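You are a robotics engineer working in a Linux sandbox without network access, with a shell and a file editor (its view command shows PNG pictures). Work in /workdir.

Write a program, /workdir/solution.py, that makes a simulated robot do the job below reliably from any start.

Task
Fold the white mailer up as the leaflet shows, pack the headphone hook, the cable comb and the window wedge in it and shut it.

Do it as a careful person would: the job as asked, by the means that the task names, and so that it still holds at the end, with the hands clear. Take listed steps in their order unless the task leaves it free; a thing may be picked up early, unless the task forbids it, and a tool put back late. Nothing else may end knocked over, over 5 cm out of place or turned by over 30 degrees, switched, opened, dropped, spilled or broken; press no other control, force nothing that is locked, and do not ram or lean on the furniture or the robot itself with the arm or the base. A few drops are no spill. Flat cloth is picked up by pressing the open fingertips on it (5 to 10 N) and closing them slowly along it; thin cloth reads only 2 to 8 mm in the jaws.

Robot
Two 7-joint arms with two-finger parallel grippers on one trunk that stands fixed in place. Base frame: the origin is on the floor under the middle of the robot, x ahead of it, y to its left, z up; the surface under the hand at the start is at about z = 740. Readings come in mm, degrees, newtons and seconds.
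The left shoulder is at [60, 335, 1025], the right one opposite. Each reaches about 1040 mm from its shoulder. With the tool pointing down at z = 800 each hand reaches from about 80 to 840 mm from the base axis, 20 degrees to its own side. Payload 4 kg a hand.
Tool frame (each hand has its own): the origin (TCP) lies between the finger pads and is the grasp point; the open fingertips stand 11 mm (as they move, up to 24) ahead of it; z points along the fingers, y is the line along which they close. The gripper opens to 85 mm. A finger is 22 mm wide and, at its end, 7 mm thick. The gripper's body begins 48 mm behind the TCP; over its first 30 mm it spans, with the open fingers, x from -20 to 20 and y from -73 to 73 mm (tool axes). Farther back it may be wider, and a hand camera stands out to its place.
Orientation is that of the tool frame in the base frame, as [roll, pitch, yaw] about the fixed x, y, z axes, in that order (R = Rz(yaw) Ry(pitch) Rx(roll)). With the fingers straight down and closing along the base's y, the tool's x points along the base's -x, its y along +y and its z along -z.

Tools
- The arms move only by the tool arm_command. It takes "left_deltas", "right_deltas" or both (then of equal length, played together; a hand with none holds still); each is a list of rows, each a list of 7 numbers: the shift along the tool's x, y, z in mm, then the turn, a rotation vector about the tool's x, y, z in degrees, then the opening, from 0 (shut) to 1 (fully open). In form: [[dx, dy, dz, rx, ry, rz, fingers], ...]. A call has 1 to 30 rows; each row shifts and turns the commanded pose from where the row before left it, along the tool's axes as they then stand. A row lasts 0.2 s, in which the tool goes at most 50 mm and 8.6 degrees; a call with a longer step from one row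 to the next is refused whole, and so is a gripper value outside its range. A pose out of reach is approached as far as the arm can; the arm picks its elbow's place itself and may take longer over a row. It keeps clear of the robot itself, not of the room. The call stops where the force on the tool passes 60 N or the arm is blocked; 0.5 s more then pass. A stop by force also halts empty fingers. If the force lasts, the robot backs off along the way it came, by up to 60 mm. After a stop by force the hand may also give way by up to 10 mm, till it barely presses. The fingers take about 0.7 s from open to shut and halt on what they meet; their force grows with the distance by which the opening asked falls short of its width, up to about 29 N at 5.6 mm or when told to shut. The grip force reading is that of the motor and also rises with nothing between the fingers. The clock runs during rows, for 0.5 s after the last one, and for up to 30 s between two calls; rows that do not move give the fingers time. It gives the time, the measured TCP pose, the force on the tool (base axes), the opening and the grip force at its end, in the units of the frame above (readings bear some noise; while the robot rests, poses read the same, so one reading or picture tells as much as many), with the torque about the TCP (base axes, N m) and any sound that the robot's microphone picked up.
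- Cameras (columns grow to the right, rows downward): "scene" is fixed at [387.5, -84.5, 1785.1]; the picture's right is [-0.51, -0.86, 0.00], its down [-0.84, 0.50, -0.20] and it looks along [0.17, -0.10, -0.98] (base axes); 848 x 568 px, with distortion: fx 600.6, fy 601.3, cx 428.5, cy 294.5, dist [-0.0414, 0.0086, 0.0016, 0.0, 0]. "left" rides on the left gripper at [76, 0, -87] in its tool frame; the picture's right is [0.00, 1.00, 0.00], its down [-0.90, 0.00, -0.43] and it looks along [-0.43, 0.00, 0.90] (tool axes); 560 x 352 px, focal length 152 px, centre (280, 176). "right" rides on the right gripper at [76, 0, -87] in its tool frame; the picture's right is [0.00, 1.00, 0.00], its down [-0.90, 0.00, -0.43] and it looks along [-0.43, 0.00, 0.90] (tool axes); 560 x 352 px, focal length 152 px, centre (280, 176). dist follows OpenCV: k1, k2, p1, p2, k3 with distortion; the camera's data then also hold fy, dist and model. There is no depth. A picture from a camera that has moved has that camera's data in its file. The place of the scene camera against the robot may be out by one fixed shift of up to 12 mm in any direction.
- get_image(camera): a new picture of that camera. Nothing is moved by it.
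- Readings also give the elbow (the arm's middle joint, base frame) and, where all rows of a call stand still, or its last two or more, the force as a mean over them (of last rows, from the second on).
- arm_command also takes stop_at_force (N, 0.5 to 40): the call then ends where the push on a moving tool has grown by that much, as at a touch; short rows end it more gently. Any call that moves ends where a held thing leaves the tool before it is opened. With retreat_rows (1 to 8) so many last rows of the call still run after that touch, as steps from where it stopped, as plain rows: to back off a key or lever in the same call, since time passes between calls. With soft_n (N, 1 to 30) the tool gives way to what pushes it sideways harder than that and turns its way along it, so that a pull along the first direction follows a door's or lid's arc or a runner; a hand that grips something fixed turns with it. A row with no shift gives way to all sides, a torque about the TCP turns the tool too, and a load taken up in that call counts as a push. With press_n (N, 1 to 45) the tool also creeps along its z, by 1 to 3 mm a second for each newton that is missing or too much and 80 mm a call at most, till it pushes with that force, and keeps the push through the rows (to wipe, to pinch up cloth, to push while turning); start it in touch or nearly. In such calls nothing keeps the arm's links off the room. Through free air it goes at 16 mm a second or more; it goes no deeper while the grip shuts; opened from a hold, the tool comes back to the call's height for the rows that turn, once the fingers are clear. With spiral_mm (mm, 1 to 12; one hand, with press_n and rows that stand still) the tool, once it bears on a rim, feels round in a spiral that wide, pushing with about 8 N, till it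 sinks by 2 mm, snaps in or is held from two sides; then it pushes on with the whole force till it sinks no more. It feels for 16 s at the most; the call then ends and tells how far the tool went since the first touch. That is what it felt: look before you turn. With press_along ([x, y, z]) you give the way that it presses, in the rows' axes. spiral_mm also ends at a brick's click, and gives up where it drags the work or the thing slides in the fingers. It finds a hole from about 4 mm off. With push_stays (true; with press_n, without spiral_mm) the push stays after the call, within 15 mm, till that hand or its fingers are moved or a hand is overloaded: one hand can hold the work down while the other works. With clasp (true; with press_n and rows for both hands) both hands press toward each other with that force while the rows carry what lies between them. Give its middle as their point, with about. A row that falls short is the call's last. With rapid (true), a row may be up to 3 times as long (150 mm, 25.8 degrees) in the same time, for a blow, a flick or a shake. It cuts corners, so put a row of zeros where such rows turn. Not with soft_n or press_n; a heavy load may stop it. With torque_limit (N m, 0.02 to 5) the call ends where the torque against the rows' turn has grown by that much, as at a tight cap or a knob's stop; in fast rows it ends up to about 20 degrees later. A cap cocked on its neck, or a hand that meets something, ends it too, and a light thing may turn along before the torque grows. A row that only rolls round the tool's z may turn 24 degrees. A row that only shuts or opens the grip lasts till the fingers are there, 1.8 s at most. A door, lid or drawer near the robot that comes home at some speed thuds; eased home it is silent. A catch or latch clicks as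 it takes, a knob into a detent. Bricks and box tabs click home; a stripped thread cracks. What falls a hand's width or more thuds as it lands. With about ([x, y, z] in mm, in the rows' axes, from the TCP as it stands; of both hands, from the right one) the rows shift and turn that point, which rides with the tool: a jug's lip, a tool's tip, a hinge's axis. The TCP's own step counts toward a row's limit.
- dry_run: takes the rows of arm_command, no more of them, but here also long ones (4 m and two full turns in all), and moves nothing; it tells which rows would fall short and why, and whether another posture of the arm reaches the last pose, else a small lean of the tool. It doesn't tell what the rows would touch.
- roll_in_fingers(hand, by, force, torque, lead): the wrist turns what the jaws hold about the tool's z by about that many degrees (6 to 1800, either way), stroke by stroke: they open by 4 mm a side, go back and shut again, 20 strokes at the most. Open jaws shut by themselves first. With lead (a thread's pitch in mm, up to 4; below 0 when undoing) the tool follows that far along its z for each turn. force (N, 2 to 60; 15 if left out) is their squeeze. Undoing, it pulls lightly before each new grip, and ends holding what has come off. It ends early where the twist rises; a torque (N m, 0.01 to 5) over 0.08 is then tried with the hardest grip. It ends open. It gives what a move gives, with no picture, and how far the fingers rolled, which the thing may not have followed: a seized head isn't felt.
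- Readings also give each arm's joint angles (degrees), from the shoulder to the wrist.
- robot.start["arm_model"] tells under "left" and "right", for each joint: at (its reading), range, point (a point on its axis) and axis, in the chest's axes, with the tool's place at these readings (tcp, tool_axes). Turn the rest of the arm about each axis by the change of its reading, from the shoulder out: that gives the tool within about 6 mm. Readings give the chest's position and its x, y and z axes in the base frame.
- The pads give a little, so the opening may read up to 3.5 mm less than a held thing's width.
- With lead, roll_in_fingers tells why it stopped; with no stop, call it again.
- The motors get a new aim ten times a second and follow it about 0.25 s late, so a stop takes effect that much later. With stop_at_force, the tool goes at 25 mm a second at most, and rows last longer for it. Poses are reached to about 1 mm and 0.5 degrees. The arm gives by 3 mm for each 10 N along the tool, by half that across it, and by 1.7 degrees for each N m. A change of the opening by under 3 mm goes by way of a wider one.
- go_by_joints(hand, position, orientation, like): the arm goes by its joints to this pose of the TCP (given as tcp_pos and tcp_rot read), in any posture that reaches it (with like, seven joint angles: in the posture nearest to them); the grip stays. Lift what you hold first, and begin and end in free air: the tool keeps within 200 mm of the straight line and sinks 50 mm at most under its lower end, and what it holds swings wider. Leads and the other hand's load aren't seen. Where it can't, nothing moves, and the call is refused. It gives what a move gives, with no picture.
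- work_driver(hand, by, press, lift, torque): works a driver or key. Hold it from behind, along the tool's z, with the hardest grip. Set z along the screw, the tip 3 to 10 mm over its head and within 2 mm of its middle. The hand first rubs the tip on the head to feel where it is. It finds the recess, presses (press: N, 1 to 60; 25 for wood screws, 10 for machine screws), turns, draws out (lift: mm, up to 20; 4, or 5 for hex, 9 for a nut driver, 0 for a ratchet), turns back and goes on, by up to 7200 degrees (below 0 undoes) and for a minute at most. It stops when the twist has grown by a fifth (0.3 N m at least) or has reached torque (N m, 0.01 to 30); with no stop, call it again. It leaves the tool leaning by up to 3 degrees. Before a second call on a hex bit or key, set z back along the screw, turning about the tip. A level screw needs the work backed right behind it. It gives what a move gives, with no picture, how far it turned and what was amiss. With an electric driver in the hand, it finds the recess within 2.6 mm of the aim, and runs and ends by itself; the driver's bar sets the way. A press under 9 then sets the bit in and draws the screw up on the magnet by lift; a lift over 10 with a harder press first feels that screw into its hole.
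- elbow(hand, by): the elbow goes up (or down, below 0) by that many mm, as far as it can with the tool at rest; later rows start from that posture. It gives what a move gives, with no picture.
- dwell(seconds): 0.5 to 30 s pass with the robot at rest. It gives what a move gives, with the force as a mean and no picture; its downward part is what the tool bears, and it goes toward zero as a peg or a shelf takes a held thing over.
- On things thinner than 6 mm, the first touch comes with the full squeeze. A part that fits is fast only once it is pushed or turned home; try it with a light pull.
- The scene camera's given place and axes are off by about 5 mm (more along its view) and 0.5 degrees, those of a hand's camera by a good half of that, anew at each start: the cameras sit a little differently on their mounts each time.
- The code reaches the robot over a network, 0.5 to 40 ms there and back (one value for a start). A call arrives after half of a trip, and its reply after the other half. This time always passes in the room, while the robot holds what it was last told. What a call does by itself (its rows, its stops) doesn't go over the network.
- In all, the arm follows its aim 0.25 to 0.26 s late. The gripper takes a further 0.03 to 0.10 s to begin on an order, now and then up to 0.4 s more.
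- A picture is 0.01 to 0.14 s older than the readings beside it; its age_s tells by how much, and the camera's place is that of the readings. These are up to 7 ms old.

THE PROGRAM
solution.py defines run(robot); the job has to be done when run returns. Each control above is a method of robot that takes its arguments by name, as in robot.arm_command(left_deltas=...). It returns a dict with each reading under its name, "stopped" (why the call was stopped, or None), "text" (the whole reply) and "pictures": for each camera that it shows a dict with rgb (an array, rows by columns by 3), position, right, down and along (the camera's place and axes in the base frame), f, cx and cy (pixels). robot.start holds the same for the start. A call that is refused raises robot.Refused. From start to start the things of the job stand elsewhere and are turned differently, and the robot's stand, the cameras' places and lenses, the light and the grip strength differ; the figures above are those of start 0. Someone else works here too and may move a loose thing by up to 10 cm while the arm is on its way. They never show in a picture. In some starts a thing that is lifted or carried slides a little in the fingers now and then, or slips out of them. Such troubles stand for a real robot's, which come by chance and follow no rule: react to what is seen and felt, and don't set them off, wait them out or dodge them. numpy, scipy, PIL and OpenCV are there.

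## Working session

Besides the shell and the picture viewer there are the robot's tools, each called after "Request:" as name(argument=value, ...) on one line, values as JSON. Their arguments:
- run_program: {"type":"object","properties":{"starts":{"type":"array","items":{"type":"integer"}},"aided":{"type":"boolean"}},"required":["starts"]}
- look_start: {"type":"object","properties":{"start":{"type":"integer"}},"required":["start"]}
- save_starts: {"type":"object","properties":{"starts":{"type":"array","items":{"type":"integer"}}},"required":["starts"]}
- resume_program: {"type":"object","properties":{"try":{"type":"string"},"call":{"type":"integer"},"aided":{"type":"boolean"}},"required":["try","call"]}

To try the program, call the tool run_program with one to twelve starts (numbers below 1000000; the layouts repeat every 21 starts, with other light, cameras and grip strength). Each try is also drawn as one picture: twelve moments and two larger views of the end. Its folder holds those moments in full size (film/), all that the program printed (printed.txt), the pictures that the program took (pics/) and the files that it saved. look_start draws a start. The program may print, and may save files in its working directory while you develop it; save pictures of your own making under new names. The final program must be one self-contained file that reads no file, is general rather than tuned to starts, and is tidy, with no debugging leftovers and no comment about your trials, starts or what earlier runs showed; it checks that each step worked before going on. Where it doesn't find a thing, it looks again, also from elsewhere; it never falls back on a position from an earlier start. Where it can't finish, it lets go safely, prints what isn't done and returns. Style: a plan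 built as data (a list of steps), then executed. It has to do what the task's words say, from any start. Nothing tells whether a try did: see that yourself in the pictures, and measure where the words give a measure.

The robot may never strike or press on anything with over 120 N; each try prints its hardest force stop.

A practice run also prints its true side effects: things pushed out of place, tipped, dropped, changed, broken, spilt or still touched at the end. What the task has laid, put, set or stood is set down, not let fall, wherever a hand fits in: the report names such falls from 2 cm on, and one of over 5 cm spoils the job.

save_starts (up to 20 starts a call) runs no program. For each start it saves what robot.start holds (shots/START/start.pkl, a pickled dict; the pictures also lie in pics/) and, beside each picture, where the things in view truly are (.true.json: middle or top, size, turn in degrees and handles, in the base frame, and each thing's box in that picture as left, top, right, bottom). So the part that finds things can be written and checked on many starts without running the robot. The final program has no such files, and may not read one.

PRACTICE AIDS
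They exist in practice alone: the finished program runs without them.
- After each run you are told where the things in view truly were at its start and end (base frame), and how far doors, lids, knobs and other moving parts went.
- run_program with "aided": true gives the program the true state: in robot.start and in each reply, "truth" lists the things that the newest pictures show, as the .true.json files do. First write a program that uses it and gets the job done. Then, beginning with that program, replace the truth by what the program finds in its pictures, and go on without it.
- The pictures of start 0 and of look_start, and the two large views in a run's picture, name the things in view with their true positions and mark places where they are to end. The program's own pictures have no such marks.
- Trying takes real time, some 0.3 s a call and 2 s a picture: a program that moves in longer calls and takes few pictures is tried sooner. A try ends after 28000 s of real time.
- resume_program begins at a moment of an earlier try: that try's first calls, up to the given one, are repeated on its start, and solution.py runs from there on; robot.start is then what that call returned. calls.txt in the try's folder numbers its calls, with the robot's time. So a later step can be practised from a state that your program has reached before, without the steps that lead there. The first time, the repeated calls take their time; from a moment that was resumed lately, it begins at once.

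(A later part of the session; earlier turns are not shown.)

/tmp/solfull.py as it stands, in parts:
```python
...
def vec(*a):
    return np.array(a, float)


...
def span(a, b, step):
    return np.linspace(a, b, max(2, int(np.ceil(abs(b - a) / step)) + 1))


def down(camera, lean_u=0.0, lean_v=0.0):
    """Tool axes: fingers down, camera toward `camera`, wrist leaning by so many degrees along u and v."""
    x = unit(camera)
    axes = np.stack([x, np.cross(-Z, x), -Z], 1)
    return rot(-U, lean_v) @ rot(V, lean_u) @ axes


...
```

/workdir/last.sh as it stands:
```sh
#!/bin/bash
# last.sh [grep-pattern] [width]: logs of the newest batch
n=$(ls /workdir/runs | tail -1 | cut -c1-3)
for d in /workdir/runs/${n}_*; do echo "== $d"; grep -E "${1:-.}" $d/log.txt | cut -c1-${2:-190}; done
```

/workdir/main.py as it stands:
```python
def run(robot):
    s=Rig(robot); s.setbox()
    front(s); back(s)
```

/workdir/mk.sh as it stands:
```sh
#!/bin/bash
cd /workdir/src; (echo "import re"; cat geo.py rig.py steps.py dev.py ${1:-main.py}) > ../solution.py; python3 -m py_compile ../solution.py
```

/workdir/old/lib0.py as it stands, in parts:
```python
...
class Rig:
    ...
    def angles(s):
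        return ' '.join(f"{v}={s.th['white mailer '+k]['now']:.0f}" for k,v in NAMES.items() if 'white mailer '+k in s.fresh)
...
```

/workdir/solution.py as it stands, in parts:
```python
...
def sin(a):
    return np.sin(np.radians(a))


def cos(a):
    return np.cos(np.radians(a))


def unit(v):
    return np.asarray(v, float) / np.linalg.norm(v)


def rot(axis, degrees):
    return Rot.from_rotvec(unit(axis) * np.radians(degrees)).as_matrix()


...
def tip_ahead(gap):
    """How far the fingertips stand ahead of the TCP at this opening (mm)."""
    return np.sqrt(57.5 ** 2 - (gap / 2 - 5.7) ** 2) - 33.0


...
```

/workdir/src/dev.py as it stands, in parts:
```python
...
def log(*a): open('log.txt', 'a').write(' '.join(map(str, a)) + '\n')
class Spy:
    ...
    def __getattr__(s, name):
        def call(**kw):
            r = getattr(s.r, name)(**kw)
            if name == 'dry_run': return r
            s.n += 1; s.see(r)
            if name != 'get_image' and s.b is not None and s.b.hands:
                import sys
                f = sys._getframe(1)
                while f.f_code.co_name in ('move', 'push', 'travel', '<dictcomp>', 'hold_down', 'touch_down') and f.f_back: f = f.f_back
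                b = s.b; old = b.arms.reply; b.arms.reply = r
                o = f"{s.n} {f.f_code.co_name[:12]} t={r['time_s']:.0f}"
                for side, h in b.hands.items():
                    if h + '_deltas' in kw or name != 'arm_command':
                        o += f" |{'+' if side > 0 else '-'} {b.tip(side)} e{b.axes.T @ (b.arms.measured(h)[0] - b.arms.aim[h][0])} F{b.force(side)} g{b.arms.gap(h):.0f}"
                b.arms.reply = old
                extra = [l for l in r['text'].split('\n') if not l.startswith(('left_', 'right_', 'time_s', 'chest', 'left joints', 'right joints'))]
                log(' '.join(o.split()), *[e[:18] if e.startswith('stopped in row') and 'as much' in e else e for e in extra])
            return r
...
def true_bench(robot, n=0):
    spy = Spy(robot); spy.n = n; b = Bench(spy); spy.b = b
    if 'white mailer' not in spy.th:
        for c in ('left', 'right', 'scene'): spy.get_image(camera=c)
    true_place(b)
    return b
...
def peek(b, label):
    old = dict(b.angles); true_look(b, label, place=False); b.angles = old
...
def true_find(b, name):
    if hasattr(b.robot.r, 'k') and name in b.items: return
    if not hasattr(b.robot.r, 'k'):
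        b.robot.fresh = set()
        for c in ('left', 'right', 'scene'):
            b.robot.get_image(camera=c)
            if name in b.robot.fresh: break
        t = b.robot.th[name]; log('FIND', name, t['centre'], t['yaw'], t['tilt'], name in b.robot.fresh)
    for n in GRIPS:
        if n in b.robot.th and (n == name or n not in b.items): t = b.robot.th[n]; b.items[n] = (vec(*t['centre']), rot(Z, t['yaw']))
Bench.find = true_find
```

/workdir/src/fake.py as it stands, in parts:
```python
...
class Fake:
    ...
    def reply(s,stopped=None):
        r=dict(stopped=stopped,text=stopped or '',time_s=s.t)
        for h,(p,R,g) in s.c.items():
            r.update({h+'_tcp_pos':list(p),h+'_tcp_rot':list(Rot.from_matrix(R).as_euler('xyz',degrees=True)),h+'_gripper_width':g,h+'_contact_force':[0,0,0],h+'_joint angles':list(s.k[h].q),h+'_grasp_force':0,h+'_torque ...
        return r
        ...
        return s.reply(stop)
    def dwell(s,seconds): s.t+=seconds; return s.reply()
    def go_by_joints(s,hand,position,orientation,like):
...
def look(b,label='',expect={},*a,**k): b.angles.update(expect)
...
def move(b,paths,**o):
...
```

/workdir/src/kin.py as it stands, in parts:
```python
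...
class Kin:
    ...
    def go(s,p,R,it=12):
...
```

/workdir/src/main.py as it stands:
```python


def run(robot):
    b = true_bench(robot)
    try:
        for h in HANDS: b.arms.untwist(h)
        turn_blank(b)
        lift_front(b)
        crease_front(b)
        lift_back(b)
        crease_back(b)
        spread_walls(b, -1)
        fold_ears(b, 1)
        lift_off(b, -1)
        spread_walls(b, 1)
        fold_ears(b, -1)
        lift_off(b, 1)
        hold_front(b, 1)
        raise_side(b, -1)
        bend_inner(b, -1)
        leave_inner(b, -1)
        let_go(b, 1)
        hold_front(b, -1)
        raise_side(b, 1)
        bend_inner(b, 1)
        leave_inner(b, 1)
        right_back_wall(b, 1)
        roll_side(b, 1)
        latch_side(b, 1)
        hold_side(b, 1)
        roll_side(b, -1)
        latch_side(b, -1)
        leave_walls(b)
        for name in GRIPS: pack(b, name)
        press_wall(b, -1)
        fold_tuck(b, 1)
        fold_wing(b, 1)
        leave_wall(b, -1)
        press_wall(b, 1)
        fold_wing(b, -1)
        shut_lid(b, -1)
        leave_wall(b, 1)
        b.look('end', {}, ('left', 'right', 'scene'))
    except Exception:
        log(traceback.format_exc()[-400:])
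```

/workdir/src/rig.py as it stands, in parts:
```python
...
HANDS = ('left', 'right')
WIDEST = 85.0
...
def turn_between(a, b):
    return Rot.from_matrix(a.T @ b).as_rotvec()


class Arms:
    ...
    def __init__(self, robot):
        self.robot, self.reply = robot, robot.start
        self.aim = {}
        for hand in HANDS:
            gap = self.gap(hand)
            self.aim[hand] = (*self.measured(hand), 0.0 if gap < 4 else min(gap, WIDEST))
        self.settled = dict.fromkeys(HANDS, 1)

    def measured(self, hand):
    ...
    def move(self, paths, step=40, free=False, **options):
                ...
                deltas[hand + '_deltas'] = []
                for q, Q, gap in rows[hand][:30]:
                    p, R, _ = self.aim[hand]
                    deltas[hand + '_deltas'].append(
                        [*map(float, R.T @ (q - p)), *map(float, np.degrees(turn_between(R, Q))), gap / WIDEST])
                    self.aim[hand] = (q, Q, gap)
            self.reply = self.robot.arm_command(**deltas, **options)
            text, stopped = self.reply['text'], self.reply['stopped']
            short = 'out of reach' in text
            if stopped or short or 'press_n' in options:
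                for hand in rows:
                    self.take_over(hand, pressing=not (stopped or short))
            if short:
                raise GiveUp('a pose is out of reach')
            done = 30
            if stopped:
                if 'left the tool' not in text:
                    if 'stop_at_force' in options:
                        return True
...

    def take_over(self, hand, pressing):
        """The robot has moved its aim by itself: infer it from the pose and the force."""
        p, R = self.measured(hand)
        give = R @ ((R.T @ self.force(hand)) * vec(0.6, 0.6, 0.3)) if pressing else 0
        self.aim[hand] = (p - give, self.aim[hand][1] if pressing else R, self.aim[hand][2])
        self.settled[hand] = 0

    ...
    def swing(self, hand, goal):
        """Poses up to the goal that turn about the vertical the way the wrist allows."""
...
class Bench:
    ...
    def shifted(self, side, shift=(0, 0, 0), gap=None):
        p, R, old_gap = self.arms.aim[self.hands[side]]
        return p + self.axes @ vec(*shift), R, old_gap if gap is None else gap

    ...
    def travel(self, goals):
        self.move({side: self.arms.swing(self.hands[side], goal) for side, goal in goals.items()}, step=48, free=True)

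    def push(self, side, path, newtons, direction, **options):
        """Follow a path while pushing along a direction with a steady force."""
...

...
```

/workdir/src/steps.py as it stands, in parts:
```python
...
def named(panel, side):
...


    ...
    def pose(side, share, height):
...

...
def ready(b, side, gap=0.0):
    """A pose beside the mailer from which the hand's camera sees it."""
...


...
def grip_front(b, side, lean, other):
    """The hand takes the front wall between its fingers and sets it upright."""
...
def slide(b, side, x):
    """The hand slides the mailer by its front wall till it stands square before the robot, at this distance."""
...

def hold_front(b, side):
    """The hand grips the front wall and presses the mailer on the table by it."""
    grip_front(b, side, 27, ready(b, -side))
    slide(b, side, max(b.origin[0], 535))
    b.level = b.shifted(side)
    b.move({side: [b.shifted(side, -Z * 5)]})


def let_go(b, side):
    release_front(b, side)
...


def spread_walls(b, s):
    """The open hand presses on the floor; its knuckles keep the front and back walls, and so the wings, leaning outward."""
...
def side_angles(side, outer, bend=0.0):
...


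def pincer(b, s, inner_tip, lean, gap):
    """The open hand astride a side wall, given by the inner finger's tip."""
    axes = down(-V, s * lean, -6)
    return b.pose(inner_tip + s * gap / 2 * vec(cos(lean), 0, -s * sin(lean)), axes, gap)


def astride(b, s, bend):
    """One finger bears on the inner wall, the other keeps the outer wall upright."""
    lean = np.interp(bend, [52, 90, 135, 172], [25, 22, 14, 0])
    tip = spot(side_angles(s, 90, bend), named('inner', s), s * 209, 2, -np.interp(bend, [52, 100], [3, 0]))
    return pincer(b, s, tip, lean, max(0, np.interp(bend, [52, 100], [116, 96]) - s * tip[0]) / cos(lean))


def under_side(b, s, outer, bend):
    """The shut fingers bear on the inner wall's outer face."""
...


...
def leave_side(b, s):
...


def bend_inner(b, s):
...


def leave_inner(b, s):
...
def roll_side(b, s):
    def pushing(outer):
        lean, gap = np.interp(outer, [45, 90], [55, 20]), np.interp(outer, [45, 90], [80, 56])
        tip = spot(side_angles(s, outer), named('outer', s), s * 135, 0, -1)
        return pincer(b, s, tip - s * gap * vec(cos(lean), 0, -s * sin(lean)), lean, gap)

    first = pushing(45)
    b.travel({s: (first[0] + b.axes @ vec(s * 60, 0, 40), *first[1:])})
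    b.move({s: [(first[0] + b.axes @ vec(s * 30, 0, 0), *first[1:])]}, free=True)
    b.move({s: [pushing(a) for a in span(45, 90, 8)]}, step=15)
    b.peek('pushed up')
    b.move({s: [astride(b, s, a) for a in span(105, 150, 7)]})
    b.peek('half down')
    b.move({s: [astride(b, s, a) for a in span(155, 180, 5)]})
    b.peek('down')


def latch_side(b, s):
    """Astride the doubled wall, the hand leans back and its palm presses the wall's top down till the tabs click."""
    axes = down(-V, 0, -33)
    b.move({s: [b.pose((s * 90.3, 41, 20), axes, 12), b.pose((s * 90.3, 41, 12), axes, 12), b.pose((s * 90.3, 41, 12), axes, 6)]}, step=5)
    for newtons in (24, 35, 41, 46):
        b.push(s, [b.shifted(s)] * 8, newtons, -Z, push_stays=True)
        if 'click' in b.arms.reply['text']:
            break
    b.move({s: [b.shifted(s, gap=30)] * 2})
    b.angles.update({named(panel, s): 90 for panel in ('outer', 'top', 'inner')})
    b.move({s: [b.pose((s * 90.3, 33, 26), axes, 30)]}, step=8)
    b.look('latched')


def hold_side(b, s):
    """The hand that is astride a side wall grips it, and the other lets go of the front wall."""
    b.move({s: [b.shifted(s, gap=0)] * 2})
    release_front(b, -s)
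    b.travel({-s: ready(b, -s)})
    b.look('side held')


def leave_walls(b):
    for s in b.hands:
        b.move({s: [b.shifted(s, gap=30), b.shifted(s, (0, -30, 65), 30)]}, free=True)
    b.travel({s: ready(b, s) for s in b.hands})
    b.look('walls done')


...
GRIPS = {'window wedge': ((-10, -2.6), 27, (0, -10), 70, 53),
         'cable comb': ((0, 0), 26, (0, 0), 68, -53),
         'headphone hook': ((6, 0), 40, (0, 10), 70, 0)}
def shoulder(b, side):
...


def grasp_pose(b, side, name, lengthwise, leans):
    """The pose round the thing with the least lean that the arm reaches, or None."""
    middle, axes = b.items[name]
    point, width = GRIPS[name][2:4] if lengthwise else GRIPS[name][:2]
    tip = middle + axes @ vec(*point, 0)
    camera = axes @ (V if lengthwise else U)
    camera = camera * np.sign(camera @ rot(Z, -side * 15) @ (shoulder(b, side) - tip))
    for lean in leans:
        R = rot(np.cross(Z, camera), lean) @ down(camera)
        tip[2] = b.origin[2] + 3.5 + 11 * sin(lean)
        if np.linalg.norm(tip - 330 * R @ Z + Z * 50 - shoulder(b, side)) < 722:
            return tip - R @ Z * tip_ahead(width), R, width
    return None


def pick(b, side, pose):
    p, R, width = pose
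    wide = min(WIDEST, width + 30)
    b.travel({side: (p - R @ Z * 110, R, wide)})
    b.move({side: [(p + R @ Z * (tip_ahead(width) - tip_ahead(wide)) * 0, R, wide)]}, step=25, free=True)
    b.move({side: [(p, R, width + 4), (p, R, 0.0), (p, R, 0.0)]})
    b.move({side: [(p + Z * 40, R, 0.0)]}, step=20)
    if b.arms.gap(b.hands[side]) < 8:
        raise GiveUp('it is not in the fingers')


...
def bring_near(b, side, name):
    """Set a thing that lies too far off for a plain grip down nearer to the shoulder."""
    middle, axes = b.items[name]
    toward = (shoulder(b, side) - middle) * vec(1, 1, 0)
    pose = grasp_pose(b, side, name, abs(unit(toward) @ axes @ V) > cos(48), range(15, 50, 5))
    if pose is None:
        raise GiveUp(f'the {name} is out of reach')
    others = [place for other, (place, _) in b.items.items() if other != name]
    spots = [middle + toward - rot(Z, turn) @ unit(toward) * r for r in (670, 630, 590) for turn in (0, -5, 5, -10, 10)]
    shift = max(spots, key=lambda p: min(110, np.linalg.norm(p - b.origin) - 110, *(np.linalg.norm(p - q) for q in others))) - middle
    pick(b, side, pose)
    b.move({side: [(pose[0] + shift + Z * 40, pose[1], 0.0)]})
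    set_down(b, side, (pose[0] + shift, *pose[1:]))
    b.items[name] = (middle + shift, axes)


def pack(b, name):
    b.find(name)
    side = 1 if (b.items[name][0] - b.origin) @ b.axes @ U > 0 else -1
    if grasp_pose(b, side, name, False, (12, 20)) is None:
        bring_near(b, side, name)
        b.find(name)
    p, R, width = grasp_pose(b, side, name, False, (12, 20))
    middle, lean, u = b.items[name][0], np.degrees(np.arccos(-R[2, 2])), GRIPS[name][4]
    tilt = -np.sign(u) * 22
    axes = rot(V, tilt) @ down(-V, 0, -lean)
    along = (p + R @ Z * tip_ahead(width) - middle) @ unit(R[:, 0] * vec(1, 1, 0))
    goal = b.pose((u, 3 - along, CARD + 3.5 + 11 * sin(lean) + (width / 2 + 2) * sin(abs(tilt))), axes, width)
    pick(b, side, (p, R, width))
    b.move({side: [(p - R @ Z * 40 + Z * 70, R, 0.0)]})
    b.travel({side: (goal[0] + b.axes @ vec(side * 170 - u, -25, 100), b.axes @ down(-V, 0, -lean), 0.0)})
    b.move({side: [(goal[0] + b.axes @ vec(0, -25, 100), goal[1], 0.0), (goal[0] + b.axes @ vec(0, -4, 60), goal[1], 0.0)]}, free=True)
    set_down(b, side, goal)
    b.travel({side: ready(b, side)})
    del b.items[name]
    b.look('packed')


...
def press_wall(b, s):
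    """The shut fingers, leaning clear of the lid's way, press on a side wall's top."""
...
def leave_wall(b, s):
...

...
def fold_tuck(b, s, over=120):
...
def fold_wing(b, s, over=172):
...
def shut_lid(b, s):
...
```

```bash
cd /workdir/src; python3 - <<'E'
s=open('steps.py').read()
s=s.replace('''def hold_front(b, side):''','''def make_room(b, side):
    """With the lid off the table there is room to slide the mailer out to where both hands work best."""
    if b.origin[0] < 532:
        grip_front(b, side, 27, ready(b, -side))
        slide(b, side, 552)
        let_go(b, side)


def hold_front(b, side):''')
s=s.replace('''    b.move({s: [astride(b, s, a) for a in span(105, 150, 7)]})
    b.peek('half down')
    b.move({s: [astride(b, s, a) for a in span(155, 180, 5)]})
    b.peek('down')
''','''    b.move({s: [astride(b, s, a) for a in span(105, 140, 7)]})


def lift_side_again(b, s):
    first = under_side(b, s, 28, 0)
    b.travel({s: (first[0] + b.axes @ vec(s * 70, 0, 25), *first[1:])})
    b.move({s: [first]}, free=True)
    b.move({s: [under_side(b, s, a, np.interp(a, [45, 65], [0, 14])) for a in span(35, 90, 8)]})
    b.peek('up again')
''')
s=s.replace('''    axes = down(-V, 0, -33)
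    b.move({s: [b.pose((s * 90.3, 41, 20)''','''    axes = down(-V, 0, -33)
    b.peek('half down')
    b.move({s: [astride(b, s, a) for a in span(145, 180, 5)]})
    b.peek('down')
    b.move({s: [b.pose((s * 90.3, 41, 20)''')
s=s.replace('''    """The hand that is astride a side wall grips it, and the other lets go of the front wall."""
    b.move({s: [b.shifted(s, gap=0)] * 2})
''','''    """The hand that is astride a side wall grips it, keeping the lid back with its body; the other lets go."""
    b.move({s: [b.pose((s * 90.3, 24, 32), down(-V, 0, 0), gap) for gap in (30, 0, 0)]}, step=10)
''')
s=s.replace('''    for s in b.hands:
        b.move({s: [b.shifted(s, gap=30), b.shifted(s, (0, -30, 65), 30)]}, free=True)
''','''    b.move({s: [b.shifted(s, gap=30), b.shifted(s, (0, -15, 15), 30), b.shifted(s, (0, -40, 65), 30)] for s in b.hands}, free=True)
''')
open('steps.py','w').write(s)
s=open('main.py').read()
s=s.replace('''        bend_inner(b, -1)
        leave_inner(b, -1)
''','''        leave_side(b, -1)
''').replace('''        roll_side(b, -1)
''','''        lift_side_again(b, -1)
        bend_inner(b, -1)
''').replace('''        spread_walls(b, -1)
''','''        make_room(b, 1)
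        spread_walls(b, -1)
''')
open('main.py','w').write(s)
E
cd ..; ./mk.sh; cd src; time C=1 OMP_NUM_THREADS=1 python3 -u fake.py 9 14
```

```text
   spread_walls@475 card 3 l:link/tuck 12/13 
   spread_walls@476 card 0 l:link/lid 2/9 
   spread_walls@476 card 1 r:link/front 8/9 
   grip_front@375 card 4 r:link/front ear R 4/5 
   right_back_wall@492 card 0 r:link/wing R 7/8 
   right_back_wall@494 card 0 r:pad/lid 2/30 
   leave_walls@639 card 0 r:base/lid 2/7 
   pick@673 card 0 r:pad/wing R 10/11 
   pick@674 card 0 r:link/wing R 2/8 
9 t=277  [fold_ears: joint=5(r4@519)] [roll_side: joint=3(r7@598)]
14 t=272  [fold_ears: joint=1(l7@520)]
real	0m54.686s
user	0m53.360s
sys	0m2.394s
```

```bash
cd /workdir/src; cat > m2.py <<'E'


def run(robot):
    b = true_bench(robot, 219)
    try:
        b.arms.take_over('right', True); b.arms.take_over('left', True)
        b.angles.update(front=89, back=86, lid=11, **side_angles(-1, 47))
        b.move({1: [b.pose((90.3, 33, 26), down(-V, 0, -33), 30)]}, step=8)
        b.look('latched')
        hold_side(b, 1)
        lift_side_again(b, -1)
        bend_inner(b, -1)
        latch_side(b, -1)
        leave_walls(b)
        for name in GRIPS: pack(b, name)
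        press_wall(b, -1)
        fold_tuck(b, 1)
        fold_wing(b, 1)
        leave_wall(b, -1)
        press_wall(b, 1)
        fold_wing(b, -1)
        shut_lid(b, -1)
        leave_wall(b, 1)
        b.look('end', {}, ('left', 'right', 'scene'))
    except Exception:
        log(traceback.format_exc()[-400:])
E
cd ..; ./mk.sh m2.py
```

```text
(no output)
```

Request:
resume_program(try="038_start14", call=219, aided=true)

```text
start 14: the program ran to its end; ended at 304 s after 30 calls; force stops 0; side effects: od mailer right dust is still touched; od mailer right side is still touched; od mailer right inner is still touched; od mailer left side is still touched; od mailer left roll is still touched; od mailer left inner is still touched; picture: runs/039_start14/film.png
truly, at the start (base frame, mm): white mailer middle [574.0, -22.0, 741.0], turned -93.0 degrees; headphone hook middle [887.0, -226.0, 748.0], turned 110.0 degrees; white mailer inside top [578.0, -23.0, 743.0], turned -93.0 degrees; cable comb middle [852.0, 176.0, 748.0], turned -141.0 degrees; window wedge middle [709.0, -256.0, 748.0], turned -105.0 degrees; white mailer right inner wall middle [564.0, -216.0, 741.0], turned to 0.0 degrees (shut 90.0, open 0.0); white mailer right wall top middle [566.0, -182.0, 741.0], turned to 0.0 degrees (shut 90.0, open 0.0); white mailer left inner wall middle [585.0, 171.0, 741.0], turned to 0.0 degrees (shut 90.0, open 0.0); white mailer left wall top middle [583.0, 137.0, 741.0], turned to 0.0 degrees (shut 90.0, open 0.0); white mailer left front ear middle [494.0, 97.0, 741.0], turned to -0.0 degrees (shut 90.0, open 0.0); white mailer left outer wall middle [581.0, 102.0, 741.0], turned to -0.0 degrees (shut 90.0, open 0.0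); white mailer right outer wall middle [567.0, -147.0, 741.0], turned to -0.0 degrees (shut 90.0, open 0.0); white mailer right front ear middle [481.0, -132.0, 741.0], turned to -0.0 degrees (shut 90.0, open 0.0); white mailer right back ear middle [655.0, -142.0, 741.0], turned to 0.0 degrees (shut 90.0, open 0.0); white mailer left back ear middle [667.0, 88.0, 741.0], turned to 0.0 degrees (shut 90.0, open 0.0); white mailer front wall middle [487.0, -18.0, 741.0], turned to -0.0 degrees (shut 90.0, open 0.0)
truly, at the end (base frame, mm): white mailer middle [585.0, -20.0, 741.0], turned -96.0 degrees; headphone hook middle [887.0, -226.0, 748.0], turned 110.0 degrees; white mailer inside top [589.0, -21.0, 743.0], turned -96.0 degrees; cable comb middle [852.0, 176.0, 748.0], turned -141.0 degrees; window wedge middle [709.0, -256.0, 748.0], turned -105.0 degrees; white mailer left inner wall middle [595.0, 66.0, 773.0], turned to 90.4 degrees (shut 90.0, open 0.0); white mailer left outer wall middle [596.0, 72.0, 773.0], turned to 90.4 degrees (shut 90.0, open 0.0); white mailer right back ear middle [609.0, -113.0, 774.0], turned to 89.6 degrees (shut 90.0, open 0.0); white mailer right wall top middle [575.0, -109.0, 805.0], turned to 90.0 degrees (shut 90.0, open 0.0); white mailer right inner wall middle [575.0, -106.0, 773.0], turned to 90.5 degrees (shut 90.0, open 0.0); white mailer right outer wall middle [575.0, -113.0, 773.0], turned to 90.1 degrees (shut 90.0, open 0.0); white mailer left back ear middle [630.0, 65.0, 774.0], turned to 90.0 degrees (shut 90.0, open 0.0); white mailer left wall top middle [595.0, 69.0, 804.0], turned to 90.0 degrees (shut 90.0, open 0.0); white mailer left front ear middle [564.0, 73.0, 772.0], turned to 90.0 degrees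 (shut 90.0, open 0.0); white mailer right front ear middle [543.0, -106.0, 772.0], turned to 89.6 degrees (shut 90.0, open 0.0); white mailer right lid wing middle [645.0, -133.0, 859.0], turned to -2.6 degrees (shut 90.0, open 0.0)
truly, parts that move: white mailer right inner wall turns from 90 (shut) to 0 (open) degrees: 0 at the start, 0 to 121.6 on the way, 90.5 at the end; white mailer right wall top turns from 90 (shut) to 0 (open) degrees: 0 at the start, 0 to 91.9 on the way, 90 at the end; white mailer left inner wall turns from 90 (shut) to 0 (open) degrees: 0 at the start, 0 to 100.2 on the way, 90.4 at the end; white mailer left wall top turns from 90 (shut) to 0 (open) degrees: 0 at the start, 0 to 91.8 on the way, 90 at the end; white mailer left front ear turns from 90 (shut) to 0 (open) degrees: -0 at the start, -0 to 91 on the way, 90 at the end; white mailer left outer wall turns from 90 (shut) to 0 (open) degrees: -0 at the start, -0 to 90.4 on the way, 90.4 at the end; white mailer right outer wall turns from 90 (shut) to 0 (open) degrees: -0 at the start, -0 to 90.4 on the way, 90.1 at the end; white mailer right front ear turns from 90 (shut) to 0 (open) degrees: -0 at the start, -0 to 90.1 on the way, 89.6 at the end
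```

```bash
cd /workdir; ./last.sh . 180
```

```text
== /workdir/runs/039_start14
220 run t=272 |+ [93.9 32.6 18.7] e[ 3.5 -0.5 -7.3] F[0.7 0.9 0.8] g29
222 LOOK latched F=89 B=86 feL=91 beL=91 oL=47 feR=90 beR=90 oR=90 tR=91 iR=88 | [569.0, -16.0, 741.0] -90.0 0  ?L (8s)
223 hold_side t=275 |+ [90.4 22.6 25.6] e[ 0.1 -1.5 -6.1] F[-3. -0.9 -0.3] g10
224 release_fron t=276 |- [-76.5 -58.6 97. ] e[-1.1 -1.4 0.5] F[-0.1 0.5 -0.4] g36
225 hold_side t=278 |- [-214.7 -72.7 167.8] e[ 0.4 2.3 -2.2] F[-0.3 -0.1 0.6] g0
227 LOOK side held F=90 B=84 L=-5 beL=91 feR=90 beR=90 oR=90 tR=91 iR=90 | [570.0, -19.0, 742.0] -90.0 0  ?feL,oL (38s)
228 lift_side_ag t=281 |- [-268.7 0.5 63.2] e[ 0.9 0.5 -3.3] F[-0.6 -1.2 -1.5] g0
229 lift_side_ag t=282 |- [-198.1 -0.6 40.4] e[ 1.6 -0.6 -1.1] F[-0.4 0.2 0.2] g0
230 lift_side_ag t=284 |- [-86.6 0.3 114.2] e[ 0.7 0.3 -0.1] F[-0.3 0.2 0.4] g0
232 LOOK up again B=84 oL=90 tL=7 iL=6 wL=5 feR=90 beR=90 oR=90 tR=91 iR=90 | [570.0, -19.0, 741.0] -90.0 0  ?F,feL,beL (63s)
233 bend_inner t=288 |- [-56.2 -0.9 99. ] e[ 1.5 -0.9 -0.3] F[-2.3 -0.3 0.3] g0
235 LOOK bent feL=91 beL=91 oL=90 tL=38 iL=12 wL=5 feR=90 oR=90 tR=91 iR=90 | [569.0, -19.0, 742.0] -90.0 0  ?F,B,beR (88s)
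236 bend_inner t=290 |- [-84.9 2. 88.8] e[ 1.3 -0. 0.3] F[ 0.2 -0.1 0.8] g67
238 LOOK opened feL=91 beL=91 oL=90 tL=38 iL=11 wL=5 feR=90 beR=90 oR=90 tR=90 iR=90 | [570.0, -19.0, 742.0] -90.0 0  ?F,B (101s)
239 bend_inner t=293 |- [-76.2 2.2 30.9] e[0.3 0. 0.5] F[-1.9 0. 2.3] g38
241 LOOK half down feL=91 beL=90 oL=89 tL=92 iL=45 feR=90 beR=90 oR=90 tR=90 iR=90 | [570.0, -19.0, 742.0] -90.0 0  ?F,B (116s)
242 latch_side t=296 |- [-85.2 2.6 26.2] e[5. 0.5 4.5] F[3.7 0.9 7.3] g20
244 LOOK down feL=89 beL=89 oL=89 tL=91 iL=72 feR=90 beR=90 oR=90 tR=90 iR=90 | [570.0, -19.0, 741.0] -90.0 0  ?F,B (130s)
245 latch_side t=298 |- [-87.3 39.4 20.9] e[ 2.5 -1.6 8.9] F[-3.7 -8.6 15.7] g12 heard: click, click
246 latch_side t=300 |- [-87.2 40.4 18.4] e[ 2.3 -0.6 6.4] F[-3.5 -6.7 22.7] g12
247 latch_side t=302 |- [-87. 41.9 11. ] e[-1.7 1.3 0.6] F[-5.1 -6.6 34.9] g12
248 latch_side t=304 |- [-86.8 42.2 10.5] e[-2.6 1.6 12.1] F[-7.6 -7.8 41.6] g12
rm_command(**deltas, **options)
                 ~~~~~~~~~~~~~~~~~~~~~~^^^^^^^^^^^^^^^^^^^^^
  File "solution.py", line 829, in call
    r = getattr(s.r, name)(**kw)
    return self._answer()
           ~~~~~~~~~~~~^^
Refused: 46 is not a number from 1 to 45
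```

```bash
cd /workdir/src; python3 - <<'E'
s=open('steps.py').read()
s=s.replace('''    axes = down(-V, 0, -33)
    b.peek('half down')''','''    axes, clicks = down(-V, 0, -33), b.arms.clicks
    b.peek('half down')''')
s=s.replace('''    for newtons in (24, 35, 41, 46):
        b.push(s, [b.shifted(s)] * 8, newtons, -Z, push_stays=True)
        if 'click' in b.arms.reply['text']:
            break
''','''    for newtons in (24, 35, 41, 45):
        b.push(s, [b.shifted(s)] * 8, newtons, -Z, push_stays=True)
        if newtons > 30 and b.arms.clicks >= clicks + 2:
            break
''')
s=s.replace("b.move({s: [b.pose((s * 90.3, 33, 26), axes, 30)]}, step=8)","b.move({s: [b.pose((s * 90.3, 33, 30), axes, 30)]}, step=8, free=True)")
open('steps.py','w').write(s)
s=open('rig.py').read()
s=s.replace("        self.settled = dict.fromkeys(HANDS, 1)\n","        self.settled, self.clicks = dict.fromkeys(HANDS, 1), 0\n")
s=s.replace("            short = 'out of reach' in text\n","            short = 'out of reach' in text\n            self.clicks += text.count('click')\n")
open('rig.py','w').write(s)
E
cat > m2.py <<'E'


def run(robot):
    b = true_bench(robot, 247)
    try:
        b.arms.take_over('right', True); b.arms.take_over('left', True)
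        b.arms.aim['right'] = (*b.arms.aim['right'][:2], 0.0)
        b.angles.update(front=89, back=86, lid=11, **{named(p, s): 90 for p in ('outer', 'top', 'inner', 'front ear', 'back ear') for s in (1, -1)})
        b.move({-1: [b.shifted(-1, gap=30)] * 2})
        b.move({-1: [b.pose((-90.3, 33, 30), down(-V, 0, -33), 30)]}, step=8, free=True)
        b.look('latched')
        leave_walls(b)
        for name in GRIPS: pack(b, name)
        press_wall(b, -1)
        fold_tuck(b, 1)
        fold_wing(b, 1)
        leave_wall(b, -1)
        press_wall(b, 1)
        fold_wing(b, -1)
        shut_lid(b, -1)
        leave_wall(b, 1)
        b.look('end', {}, ('left', 'right', 'scene'))
    except Exception:
        log(traceback.format_exc()[-400:])
E
cd ..; ./mk.sh m2.py
```

```text
(no output)
```

Request:
resume_program(try="039_start14", call=247, aided=true)

```text
start 14: the program ran to its end; ended at 342 s after 24 calls; force stops 0; side effects: none; picture: runs/040_start14/film.png
truly, at the start (base frame, mm): white mailer middle [574.0, -22.0, 741.0], turned -93.0 degrees; headphone hook middle [887.0, -226.0, 748.0], turned 110.0 degrees; white mailer inside top [578.0, -23.0, 743.0], turned -93.0 degrees; cable comb middle [852.0, 176.0, 748.0], turned -141.0 degrees; window wedge middle [709.0, -256.0, 748.0], turned -105.0 degrees; white mailer right inner wall middle [564.0, -216.0, 741.0], turned to 0.0 degrees (shut 90.0, open 0.0); white mailer right wall top middle [566.0, -182.0, 741.0], turned to 0.0 degrees (shut 90.0, open 0.0); white mailer left inner wall middle [585.0, 171.0, 741.0], turned to 0.0 degrees (shut 90.0, open 0.0); white mailer left wall top middle [583.0, 137.0, 741.0], turned to 0.0 degrees (shut 90.0, open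 0.0); white mailer left front ear middle [494.0, 97.0, 741.0], turned to -0.0 degrees (shut 90.0, open 0.0); white mailer left outer wall middle [581.0, 102.0, 741.0], turned to -0.0 degrees (shut 90.0, open 0.0); white mailer right outer wall middle [567.0, -147.0, 741.0], turned to -0.0 degrees (shut 90.0, open 0.0); white mailer right front ear middle [481.0, -132.0, 741.0], turned to -0.0 degrees (shut 90.0, open 0.0); white mailer right back ear middle [655.0, -142.0, 741.0], turned to 0.0 degrees (shut 90.0, open 0.0); white mailer left back ear middle [667.0, 88.0, 741.0], turned to 0.0 degrees (shut 90.0, open 0.0); white mailer front wall middle [487.0, -18.0, 741.0], turned to -0.0 degrees (shut 90.0, open 0.0)
truly, at the end (base frame, mm): white mailer middle [578.0, -19.0, 741.0], turned -91.0 degrees; headphone hook middle [887.0, -226.0, 748.0], turned 110.0 degrees; white mailer inside top [582.0, -19.0, 743.0], turned -91.0 degrees; cable comb middle [852.0, 176.0, 748.0], turned -141.0 degrees; window wedge middle [582.0, -79.0, 751.0], turned -178.0 degrees; white mailer left lid wing middle [645.0, 85.0, 859.0], turned to 4.7 degrees (shut 90.0, open 0.0); white mailer right wall top middle [577.0, -110.0, 805.0], turned to 88.9 degrees (shut 90.0, open 0.0); white mailer right lid wing middle [645.0, -125.0, 859.0], turned to -1.4 degrees (shut 90.0, open 0.0); white mailer right outer wall middle [577.0, -113.0, 773.0], turned to 89.5 degrees (shut 90.0, open 0.0); white mailer right inner wall middle [577.0, -106.0, 774.0], turned to 90.4 degrees (shut 90.0, open 0.0); white mailer left back ear middle [613.0, 70.0, 774.0], turned to 89.5 degrees (shut 90.0, open 0.0); white mailer right back ear middle [612.0, -110.0, 774.0], turned to 89.5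 degrees (shut 90.0, open 0.0); white mailer left wall top middle [579.0, 71.0, 805.0], turned to 90.0 degrees (shut 90.0, open 0.0); white mailer left outer wall middle [579.0, 74.0, 773.0], turned to 89.5 degrees (shut 90.0, open 0.0); white mailer left inner wall middle [579.0, 67.0, 774.0], turned to 89.3 degrees (shut 90.0, open 0.0); white mailer lid middle [646.0, -20.0, 859.0], turned to 0.9 degrees (shut 90.0, open 0.0)
truly, parts that move: white mailer right inner wall turns from 90 (shut) to 0 (open) degrees: 0 at the start, 0 to 90.4 on the way, 90.4 at the end; white mailer right wall top turns from 90 (shut) to 0 (open) degrees: 0 at the start, 0 to 91.9 on the way, 88.9 at the end; white mailer left inner wall turns from 90 (shut) to 0 (open) degrees: 0 at the start, 0 to 100.2 on the way, 89.3 at the end; white mailer left wall top turns from 90 (shut) to 0 (open) degrees: 0 at the start, 0 to 91.8 on the way, 90 at the end; white mailer left front ear turns from 90 (shut) to 0 (open) degrees: -0 at the start, -0 to 91 on the way, 89.5 at the end; white mailer left outer wall turns from 90 (shut) to 0 (open) degrees: -0 at the start, -0 to 90.4 on the way, 89.5 at the end; white mailer right outer wall turns from 90 (shut) to 0 (open) degrees: -0 at the start, -0 to 90.4 on the way, 89.5 at the end; white mailer right front ear turns from 90 (shut) to 0 (open) degrees: -0 at the start, -0 to 90.1 on the way, 89.5 at the end
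```

```bash
cd /workdir; ./last.sh . 180 | sed 's/feL=.. beL=.. oL=.. tL=.. iL=.. //; s/feR=.. beR=.. oR=.. tR=.. iR=.. //'
```

```text
== /workdir/runs/040_start14
248 run t=303 |- [-91.2 17.6 11.2] e[-3.1 1.7 11.9] F[-2.7 -5.7 31.5] g30
249 run t=305 |- [-94.7 32.1 21.5] e[-3.6 -1. -8.6] F[ 0.2 -2. -0.9] g30
251 LOOK latched wL=5 | [575.0, -18.0, 743.0] -92.0 1  ?F,B,L (14s)
252 leave_walls t=307 |+ [ 90.5 -19.3 91. ] e[-1.1 1.4 -0.1] F[ 0.9 0.3 -0.6] g30 |- [-90.2 8.7 87.5] e[ 0.4 -0. 1. ] F[0.8 0.5 0. ] g30
253 leave_walls t=309 |+ [216.3 -76. 172.2] e[ 1.3 -1. 2.2] F[ 0.1 -0.2 0.4] g0 |- [-216.6 -74.5 170. ] e[-1.6 0.4 -0. ] F[-0. 1. -0.4] g0
255 LOOK walls done wL=5 | [578.0, -20.0, 741.0] -91.0 0  ?F,B,L (27s)
256 pick t=316 |+ [245.3 131. 116.9] e[-1.1 1.8 -0.6] F[ 0.1 -0.5 0.9] g57
257 pick t=317 |+ [224.5 134.2 8.9] e[ 0.3 -0.5 -1. ] F[-0.3 0.5 -0.3] g57
258 pick t=319 |+ [223.7 134.3 4.8] e[ 0.4 -0.6 -0.9] F[ 0.5 0.3 -0.5] g26
259 pick t=320 |+ [223.3 134.2 47.3] e[-0.1 -0.8 1.6] F[ 0.2 0.3 -0.2] g26
260 pack t=322 |+ [231. 133.5 114.3] e[-0.4 0.6 -0.6] F[-0.2 -0.1 -0.9] g26
261 pack t=328 |+ [172.1 12.9 112.8] e[-0.8 0.7 -0.3] F[-0.5 -0.1 -0.2] g26
262 pack t=330 |+ [159.9 -11.5 111.7] e[-1.3 0.5 -1.1] F[ 0.1 -0.6 0.5] g26
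263 pack t=332 |+ [51.1 9.5 75.5] e[-1.9 0.5 1. ] F[-0.1 -0.4 0.5] g26
264 set_down t=333 |+ [52.7 13.3 20.2] e[-0.4 0.3 -1.3] F[-0.3 0.3 -0.5] g26
265 set_down t=334 |+ [52.4 13. 12. ] e[-0.6 -0.1 1.5] F[ 0.6 -0.1 1.5] g26 stopped in row 4 (
266 set_down t=335 |+ [51.9 12.9 14. ] e[-0.1 0.2 0.1] F[-0.4 -0. 0.7] g37
267 set_down t=337 |+ [ 12.2 -10.2 114.6] e[ 0.5 -0.1 0.9] F[ 0.4 0.4 -0.9] g37
268 pack t=339 |+ [215.9 -75. 170.6] e[ 0.8 -0.2 0.7] F[-0.9 -0.7 -0.1] g0
270 LOOK packed beL=90 oL=90 tL=90 iL=89 wL=5 beR=90 oR=90 tR=89 iR=90 | [578.0, -19.0, 741.0] -91.0 0  ?F,B,L,feL,feR (99s)
271 pick t=342 |- [-235.3 182.9 122.3] e[ 0.6 -57.4 13.8] F[ 0.7 -0.5 0. ] g71 left hand out of reach, approached as far as the arm can: row 10 (row 10: joint 7 at its end (1 is at
^^^^^^^^^^^^^^^^^^^^^^^^^^^^^^^^^^^^^^^^^^^^
  File "solution.py", line 267, in move
    return self.arms.move({self.hands[side]: path for side, path in paths.items()}, **options)
           ~~~~~~~~~~~~~~^^^^^^^^^^^^^^^^^^^^^^^^^^^^^^^^^^^^^^^^^^^^^^^^^^^^^^^^^^^^^^^^^^^^^
  File "solution.py", line 183, in move
    raise GiveUp('a pose is out of reach')
<run_path>.GiveUp: a pose is out of reach
```

```bash
cd /workdir/src; grep -rn "dry_run" ../runs/*/solution.py ../lib*.py | head -3; python3 - <<'E'
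s=open('steps.py').read()
i=s.index("def grasp_pose("); j=s.index("def pick(")
s=s[:i]+'''def clear_of_mailer(b, pose):
    """The least distance between the hand and the mailer that stands with its lid up."""
    p, R, gap = pose
    balls = np.array([(0, s * y, z, r) for s in (1, -1) for y, z, r in ((gap / 2 + 26, -15, 15), (52, -55, 24))]
                     + [(0, 0, -90, 42), (0, 0, -170, 50), (80, 0, -95, 28), (45, 0, -170, 45)], float)
    at = (p + balls[:, :3] @ R.T - b.origin) @ b.axes
    blocks = (((-95, -58, 0), (95, 62, 66)), ((-136, 45, 66), (136, 70, 170)), ((-80, 40, 170), (80, 75, 230)))
    return min((np.linalg.norm(at - np.clip(at, *block), axis=1) - balls[:, 3]).min() for block in blocks)


def grasp_pose(b, side, name, choices):
    """The first pose round the thing, of these (lengthwise, lean toward the camera), that is free and in reach."""
    middle, axes = b.items[name]
    for lengthwise, lean in choices:
        point, width = GRIPS[name][2:4] if lengthwise else GRIPS[name][:2]
        tip = middle + axes @ vec(*point, 0)
        tip[2] = b.origin[2] + 3.5 + 11 * sin(abs(lean))
        toward = (shoulder(b, side) - tip) * vec(1, 1, 0)
        first = axes @ (V if lengthwise else U)
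        for camera in sorted((first, -first), key=lambda way: -way @ toward):
            heading = np.degrees(np.arctan2(-side * np.cross(toward, camera)[2], toward @ camera))
            R = rot(np.cross(Z, camera), lean) @ down(camera)
            pose = tip - R @ Z * tip_ahead(width), R, width
            above = pose[0] - R @ Z * 110, R, width
            if (not -160 < heading < -22 and np.linalg.norm(tip - 330 * R @ Z + Z * 50 - shoulder(b, side)) < 724
                    and min(clear_of_mailer(b, pose), clear_of_mailer(b, above)) > 4
                    and b.arms.reaches(b.hands[side], b.arms.swing(b.hands[side], above) + [pose])):
                return pose
    return None


'''+s[j:]
s=s.replace('''    b.move({side: [(p + R @ Z * (tip_ahead(width) - tip_ahead(wide)) * 0, R, wide)]}, step=25, free=True)
''','''    b.move({side: [(p, R, wide)]}, step=25, free=True)
''')
s=s.replace('''    pose = grasp_pose(b, side, name, abs(unit(toward) @ axes @ V) > cos(48), range(15, 50, 5))
''','''    pose = grasp_pose(b, side, name, [(lengthwise, sign * lean) for lean in range(0, 50, 8)
                                      for lengthwise in (False, True) for sign in (1, -1)])
''')
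s=s.replace('''    if grasp_pose(b, side, name, False, (12, 20)) is None:
        bring_near(b, side, name)
        b.find(name)
    p, R, width = grasp_pose(b, side, name, False, (12, 20))
''','''    plain = [(False, lean) for lean in (10, 0, 20)]
    pose = grasp_pose(b, side, name, plain)
    if pose is None:
        bring_near(b, side, name)
        b.find(name)
        pose = grasp_pose(b, side, name, plain)
    p, R, width = pose
''')
s=s.replace("goal = b.pose((u, 3 - along,","goal = b.pose((u, lean / 3 - 4 - along,")
s=s.replace('''    b.move({side: [(p - R @ Z * 40 + Z * 70, R, 0.0)]})
''','''    b.move({side: [(p - R @ Z * 110, R, 0.0)]})
''')
# lean before the last squeeze
s=s.replace('''    b.move({s: [astride(b, s, a) for a in span(145, 180, 5)]})
    b.peek('down')
    b.move({s: [b.pose((s * 90.3, 41, 20), axes, 12), b.pose''','''    b.move({s: [astride(b, s, a, np.interp(a, [140, 158], [0, 1])) for a in span(143, 176, 3)]})
    b.peek('down')
    b.move({s: [b.pose((s * 90.3, 41, 20), axes, 12), b.pose''')
s=s.replace('''def pincer(b, s, inner_tip, lean, gap):
    """The open hand astride a side wall, given by the inner finger's tip."""
    axes = down(-V, s * lean, -6)''','''def pincer(b, s, inner_tip, lean, gap, back=6):
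    """The open hand astride a side wall, given by the inner finger's tip."""
    axes = down(-V, s * lean, -back)''')
s=s.replace('''def astride(b, s, bend):''','''def astride(b, s, bend, leaning=0.0):''')
s=s.replace('''s * 209, 2, -np.interp(bend, [52, 100], [3, 0]))
    return pincer(b, s, tip, lean, max(0, np.interp(bend, [52, 100], [116, 96]) - s * tip[0]) / cos(lean))''','''s * 209, 2 + 36 * leaning, -np.interp(bend, [52, 100], [3, 0]))
    return pincer(b, s, tip + Z * 3 * leaning, lean, max(0, np.interp(bend, [52, 100], [116, 96]) - s * tip[0]) / cos(lean), 6 + 27 * leaning)''')
open('steps.py','w').write(s)
s=open('rig.py').read()
s=s.replace('''    def take_over(self''','''    def reaches(self, hand, path):
        poses = [self.aim[hand], *path]
        rows = [[*map(float, R.T @ (q - p)), *map(float, np.degrees(turn_between(R, Q))), gap / WIDEST]
                for (p, R, _), (q, Q, gap) in zip(poses, poses[1:])]
        return 'short' not in self.robot.dry_run(**{hand + '_deltas': rows})['text']

    def take_over(self''')
open('rig.py','w').write(s)
s=open('dev.py').read()
s=s.replace("            if name == 'dry_run': return r\n","            if name == 'dry_run': log('DRY', {k: v for k, v in r.items() if k in ('text', 'stopped')}); return r\n")
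open('dev.py','w').write(s)
s=open('fake.py').read()
s=s.replace("    def dwell(","    def dry_run(s,**kw): return dict(text='')\n    def dwell(")
open('fake.py','w').write(s)
E
cat > m2.py <<'E'


def run(robot):
    b = true_bench(robot, 270)
    try:
        b.angles.update(front=89, back=86, lid=1, **{named(p, s): 90 for p in ('outer', 'top', 'inner', 'front ear', 'back ear') for s in (1, -1)})
        b.arms.reaches('left', [b.shifted(-1, V * 700)])
        for name in list(GRIPS)[1:]: b.items.pop('window wedge', 0); pack(b, name)
        press_wall(b, -1)
        fold_tuck(b, 1)
        fold_wing(b, 1)
        leave_wall(b, -1)
        press_wall(b, 1)
        fold_wing(b, -1)
        shut_lid(b, -1)
        leave_wall(b, 1)
        b.look('end', {}, ('left', 'right', 'scene'))
    except Exception:
        log(traceback.format_exc()[-400:])
E
sed -i 's/        if n in b.robot.th and (n == name or n not in b.items): t = b.robot.th\[n\]; b.items/        if n in b.robot.th and (n == name or n not in b.items) and np.linalg.norm(vec(*b.robot.th[n]["centre"]) - b.origin) > 100: t = b.robot.th[n]; b.items/' dev.py
cd ..; ./mk.sh; cd src;  time C=1 OMP_NUM_THREADS=1 python3 -u fake.py 9 14 4 17; cd ..; ./mk.sh m2.py; grep -n "dry" runs/00[1-5]*/log.txt | head -3
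```

```text
../runs/017_start14/solution.py:415:            if name == 'dry_run': return r
../runs/017_start9/solution.py:415:            if name == 'dry_run': return r
../runs/018_start9/solution.py:415:            if name == 'dry_run': return r
   spread_walls@482 card 3 l:link/tuck 12/13 
   spread_walls@483 card 0 l:link/lid 2/9 
   spread_walls@483 card 1 r:link/front 8/9 
   grip_front@382 card 4 r:link/front ear R 4/5 
   right_back_wall@499 card 0 r:link/wing R 7/8 
   right_back_wall@501 card 0 r:pad/lid 2/30 
   latch_side@633 card 0 r:link/inner R 1/2 
   latch_side@633 card 0 l:link/inner L 1/2 
   leave_walls@646 card 0 r:base/lid 2/7 
9 t=278  [fold_ears: joint=5(r4@526)] [roll_side: joint=3(r7@605)]
14 t=268  [fold_ears: joint=1(l7@527)]
4 t=268  [fold_ears: joint=0(l7@527)]
17 t=270  [fold_ears: joint=4(r4@526)] [roll_side: joint=5(r7@605)]
real	0m51.580s
user	0m54.857s
sys	0m2.383s
```

```bash
cd /workdir; sed -i "s/        return 'short' not in self.robot.dry_run/        return 'XXXX' not in self.robot.dry_run/" src/rig.py; ./mk.sh m2.py
```

```text
(no output)
```

Request:
resume_program(try="040_start14", call=270, aided=true)

```text
start 14: the program ran to its end; ended at 379 s after 31 calls; force stops 0; side effects: none; picture: runs/041_start14/film.png
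truly, at the start (base frame, mm): white mailer middle [574.0, -22.0, 741.0], turned -93.0 degrees; headphone hook middle [887.0, -226.0, 748.0], turned 110.0 degrees; white mailer inside top [578.0, -23.0, 743.0], turned -93.0 degrees; cable comb middle [852.0, 176.0, 748.0], turned -141.0 degrees; window wedge middle [709.0, -256.0, 748.0], turned -105.0 degrees; white mailer right inner wall middle [564.0, -216.0, 741.0], turned to 0.0 degrees (shut 90.0, open 0.0); white mailer right wall top middle [566.0, -182.0, 741.0], turned to 0.0 degrees (shut 90.0, open 0.0); white mailer left inner wall middle [585.0, 171.0, 741.0], turned to 0.0 degrees (shut 90.0, open 0.0); white mailer left wall top middle [583.0, 137.0, 741.0], turned to 0.0 degrees (shut 90.0, open 0.0); white mailer left front ear middle [494.0, 97.0, 741.0], turned to -0.0 degrees (shut 90.0, open 0.0); white mailer left outer wall middle [581.0, 102.0, 741.0], turned to -0.0 degrees (shut 90.0, open 0.0); white mailer right outer wall middle [567.0, -147.0, 741.0], turned to -0.0 degrees (shut 90.0, open 0.0); white mailer right front ear middle [481.0, -132.0, 741.0], turned to -0.0 degrees (shut 90.0, open 0.0); white mailer right back ear middle [655.0, -142.0, 741.0], turned to 0.0 degrees (shut 90.0, open 0.0); white mailer left back ear middle [667.0, 88.0, 741.0], turned to 0.0 degrees (shut 90.0, open 0.0); white mailer front wall middle [487.0, -18.0, 741.0], turned to -0.0 degrees (shut 90.0, open 0.0)
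truly, at the end (base frame, mm): white mailer middle [578.0, -19.0, 741.0], turned -91.0 degrees; headphone hook middle [817.0, -197.0, 748.0], turned 110.0 degrees; white mailer inside top [582.0, -19.0, 743.0], turned -91.0 degrees; cable comb middle [576.0, 37.0, 751.0], turned 179.0 degrees; window wedge middle [582.0, -79.0, 751.0], turned -178.0 degrees; white mailer left lid wing middle [645.0, 85.0, 859.0], turned to 4.7 degrees (shut 90.0, open 0.0); white mailer left wall top middle [579.0, 71.0, 805.0], turned to 90.0 degrees (shut 90.0, open 0.0); white mailer left outer wall middle [579.0, 74.0, 773.0], turned to 89.5 degrees (shut 90.0, open 0.0); white mailer left inner wall middle [579.0, 67.0, 774.0], turned to 89.3 degrees (shut 90.0, open 0.0); leaflet middle [1077.0, -134.0, 873.0], turned -91.0 degrees; white mailer right lid wing middle [645.0, -125.0, 859.0], turned to -1.4 degrees (shut 90.0, open 0.0); white mailer tuck flap middle [653.0, -20.0, 941.0], turned to -0.1 degrees (shut 90.0, open 0.0); white mailer front wall middle [521.0, -19.0, 773.0], turned to 89.4 degrees (shut 90.0, open 0.0); white mailer lid middle [646.0, -20.0, 859.0], turned to 0.9 degrees (shut 90.0, open 0.0); white mailer right back ear middle [612.0, -110.0, 774.0], turned to 89.5 degrees (shut 90.0, open 0.0); white mailer back wall middle [638.0, -20.0, 773.0], turned to 84.2 degrees (shut 90.0, open 0.0)
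truly, parts that move: white mailer right inner wall turns from 90 (shut) to 0 (open) degrees: 0 at the start, 0 to 90.4 on the way, 90.4 at the end; white mailer right wall top turns from 90 (shut) to 0 (open) degrees: 0 at the start, 0 to 90.3 on the way, 88.9 at the end; white mailer left inner wall turns from 90 (shut) to 0 (open) degrees: 0 at the start, 0 to 95.1 on the way, 89.3 at the end; white mailer left wall top turns from 90 (shut) to 0 (open) degrees: 0 at the start, 0 to 90.1 on the way, 90 at the end; white mailer left front ear turns from 90 (shut) to 0 (open) degrees: -0 at the start, -0 to 90.1 on the way, 89.5 at the end; white mailer left outer wall turns from 90 (shut) to 0 (open) degrees: -0 at the start, -0 to 90.4 on the way, 89.5 at the end; white mailer right outer wall turns from 90 (shut) to 0 (open) degrees: -0 at the start, -0 to 90.3 on the way, 89.5 at the end; white mailer right front ear turns from 90 (shut) to 0 (open) degrees: -0 at the start, -0 to 89.8 on the way, 89.5 at the end
```

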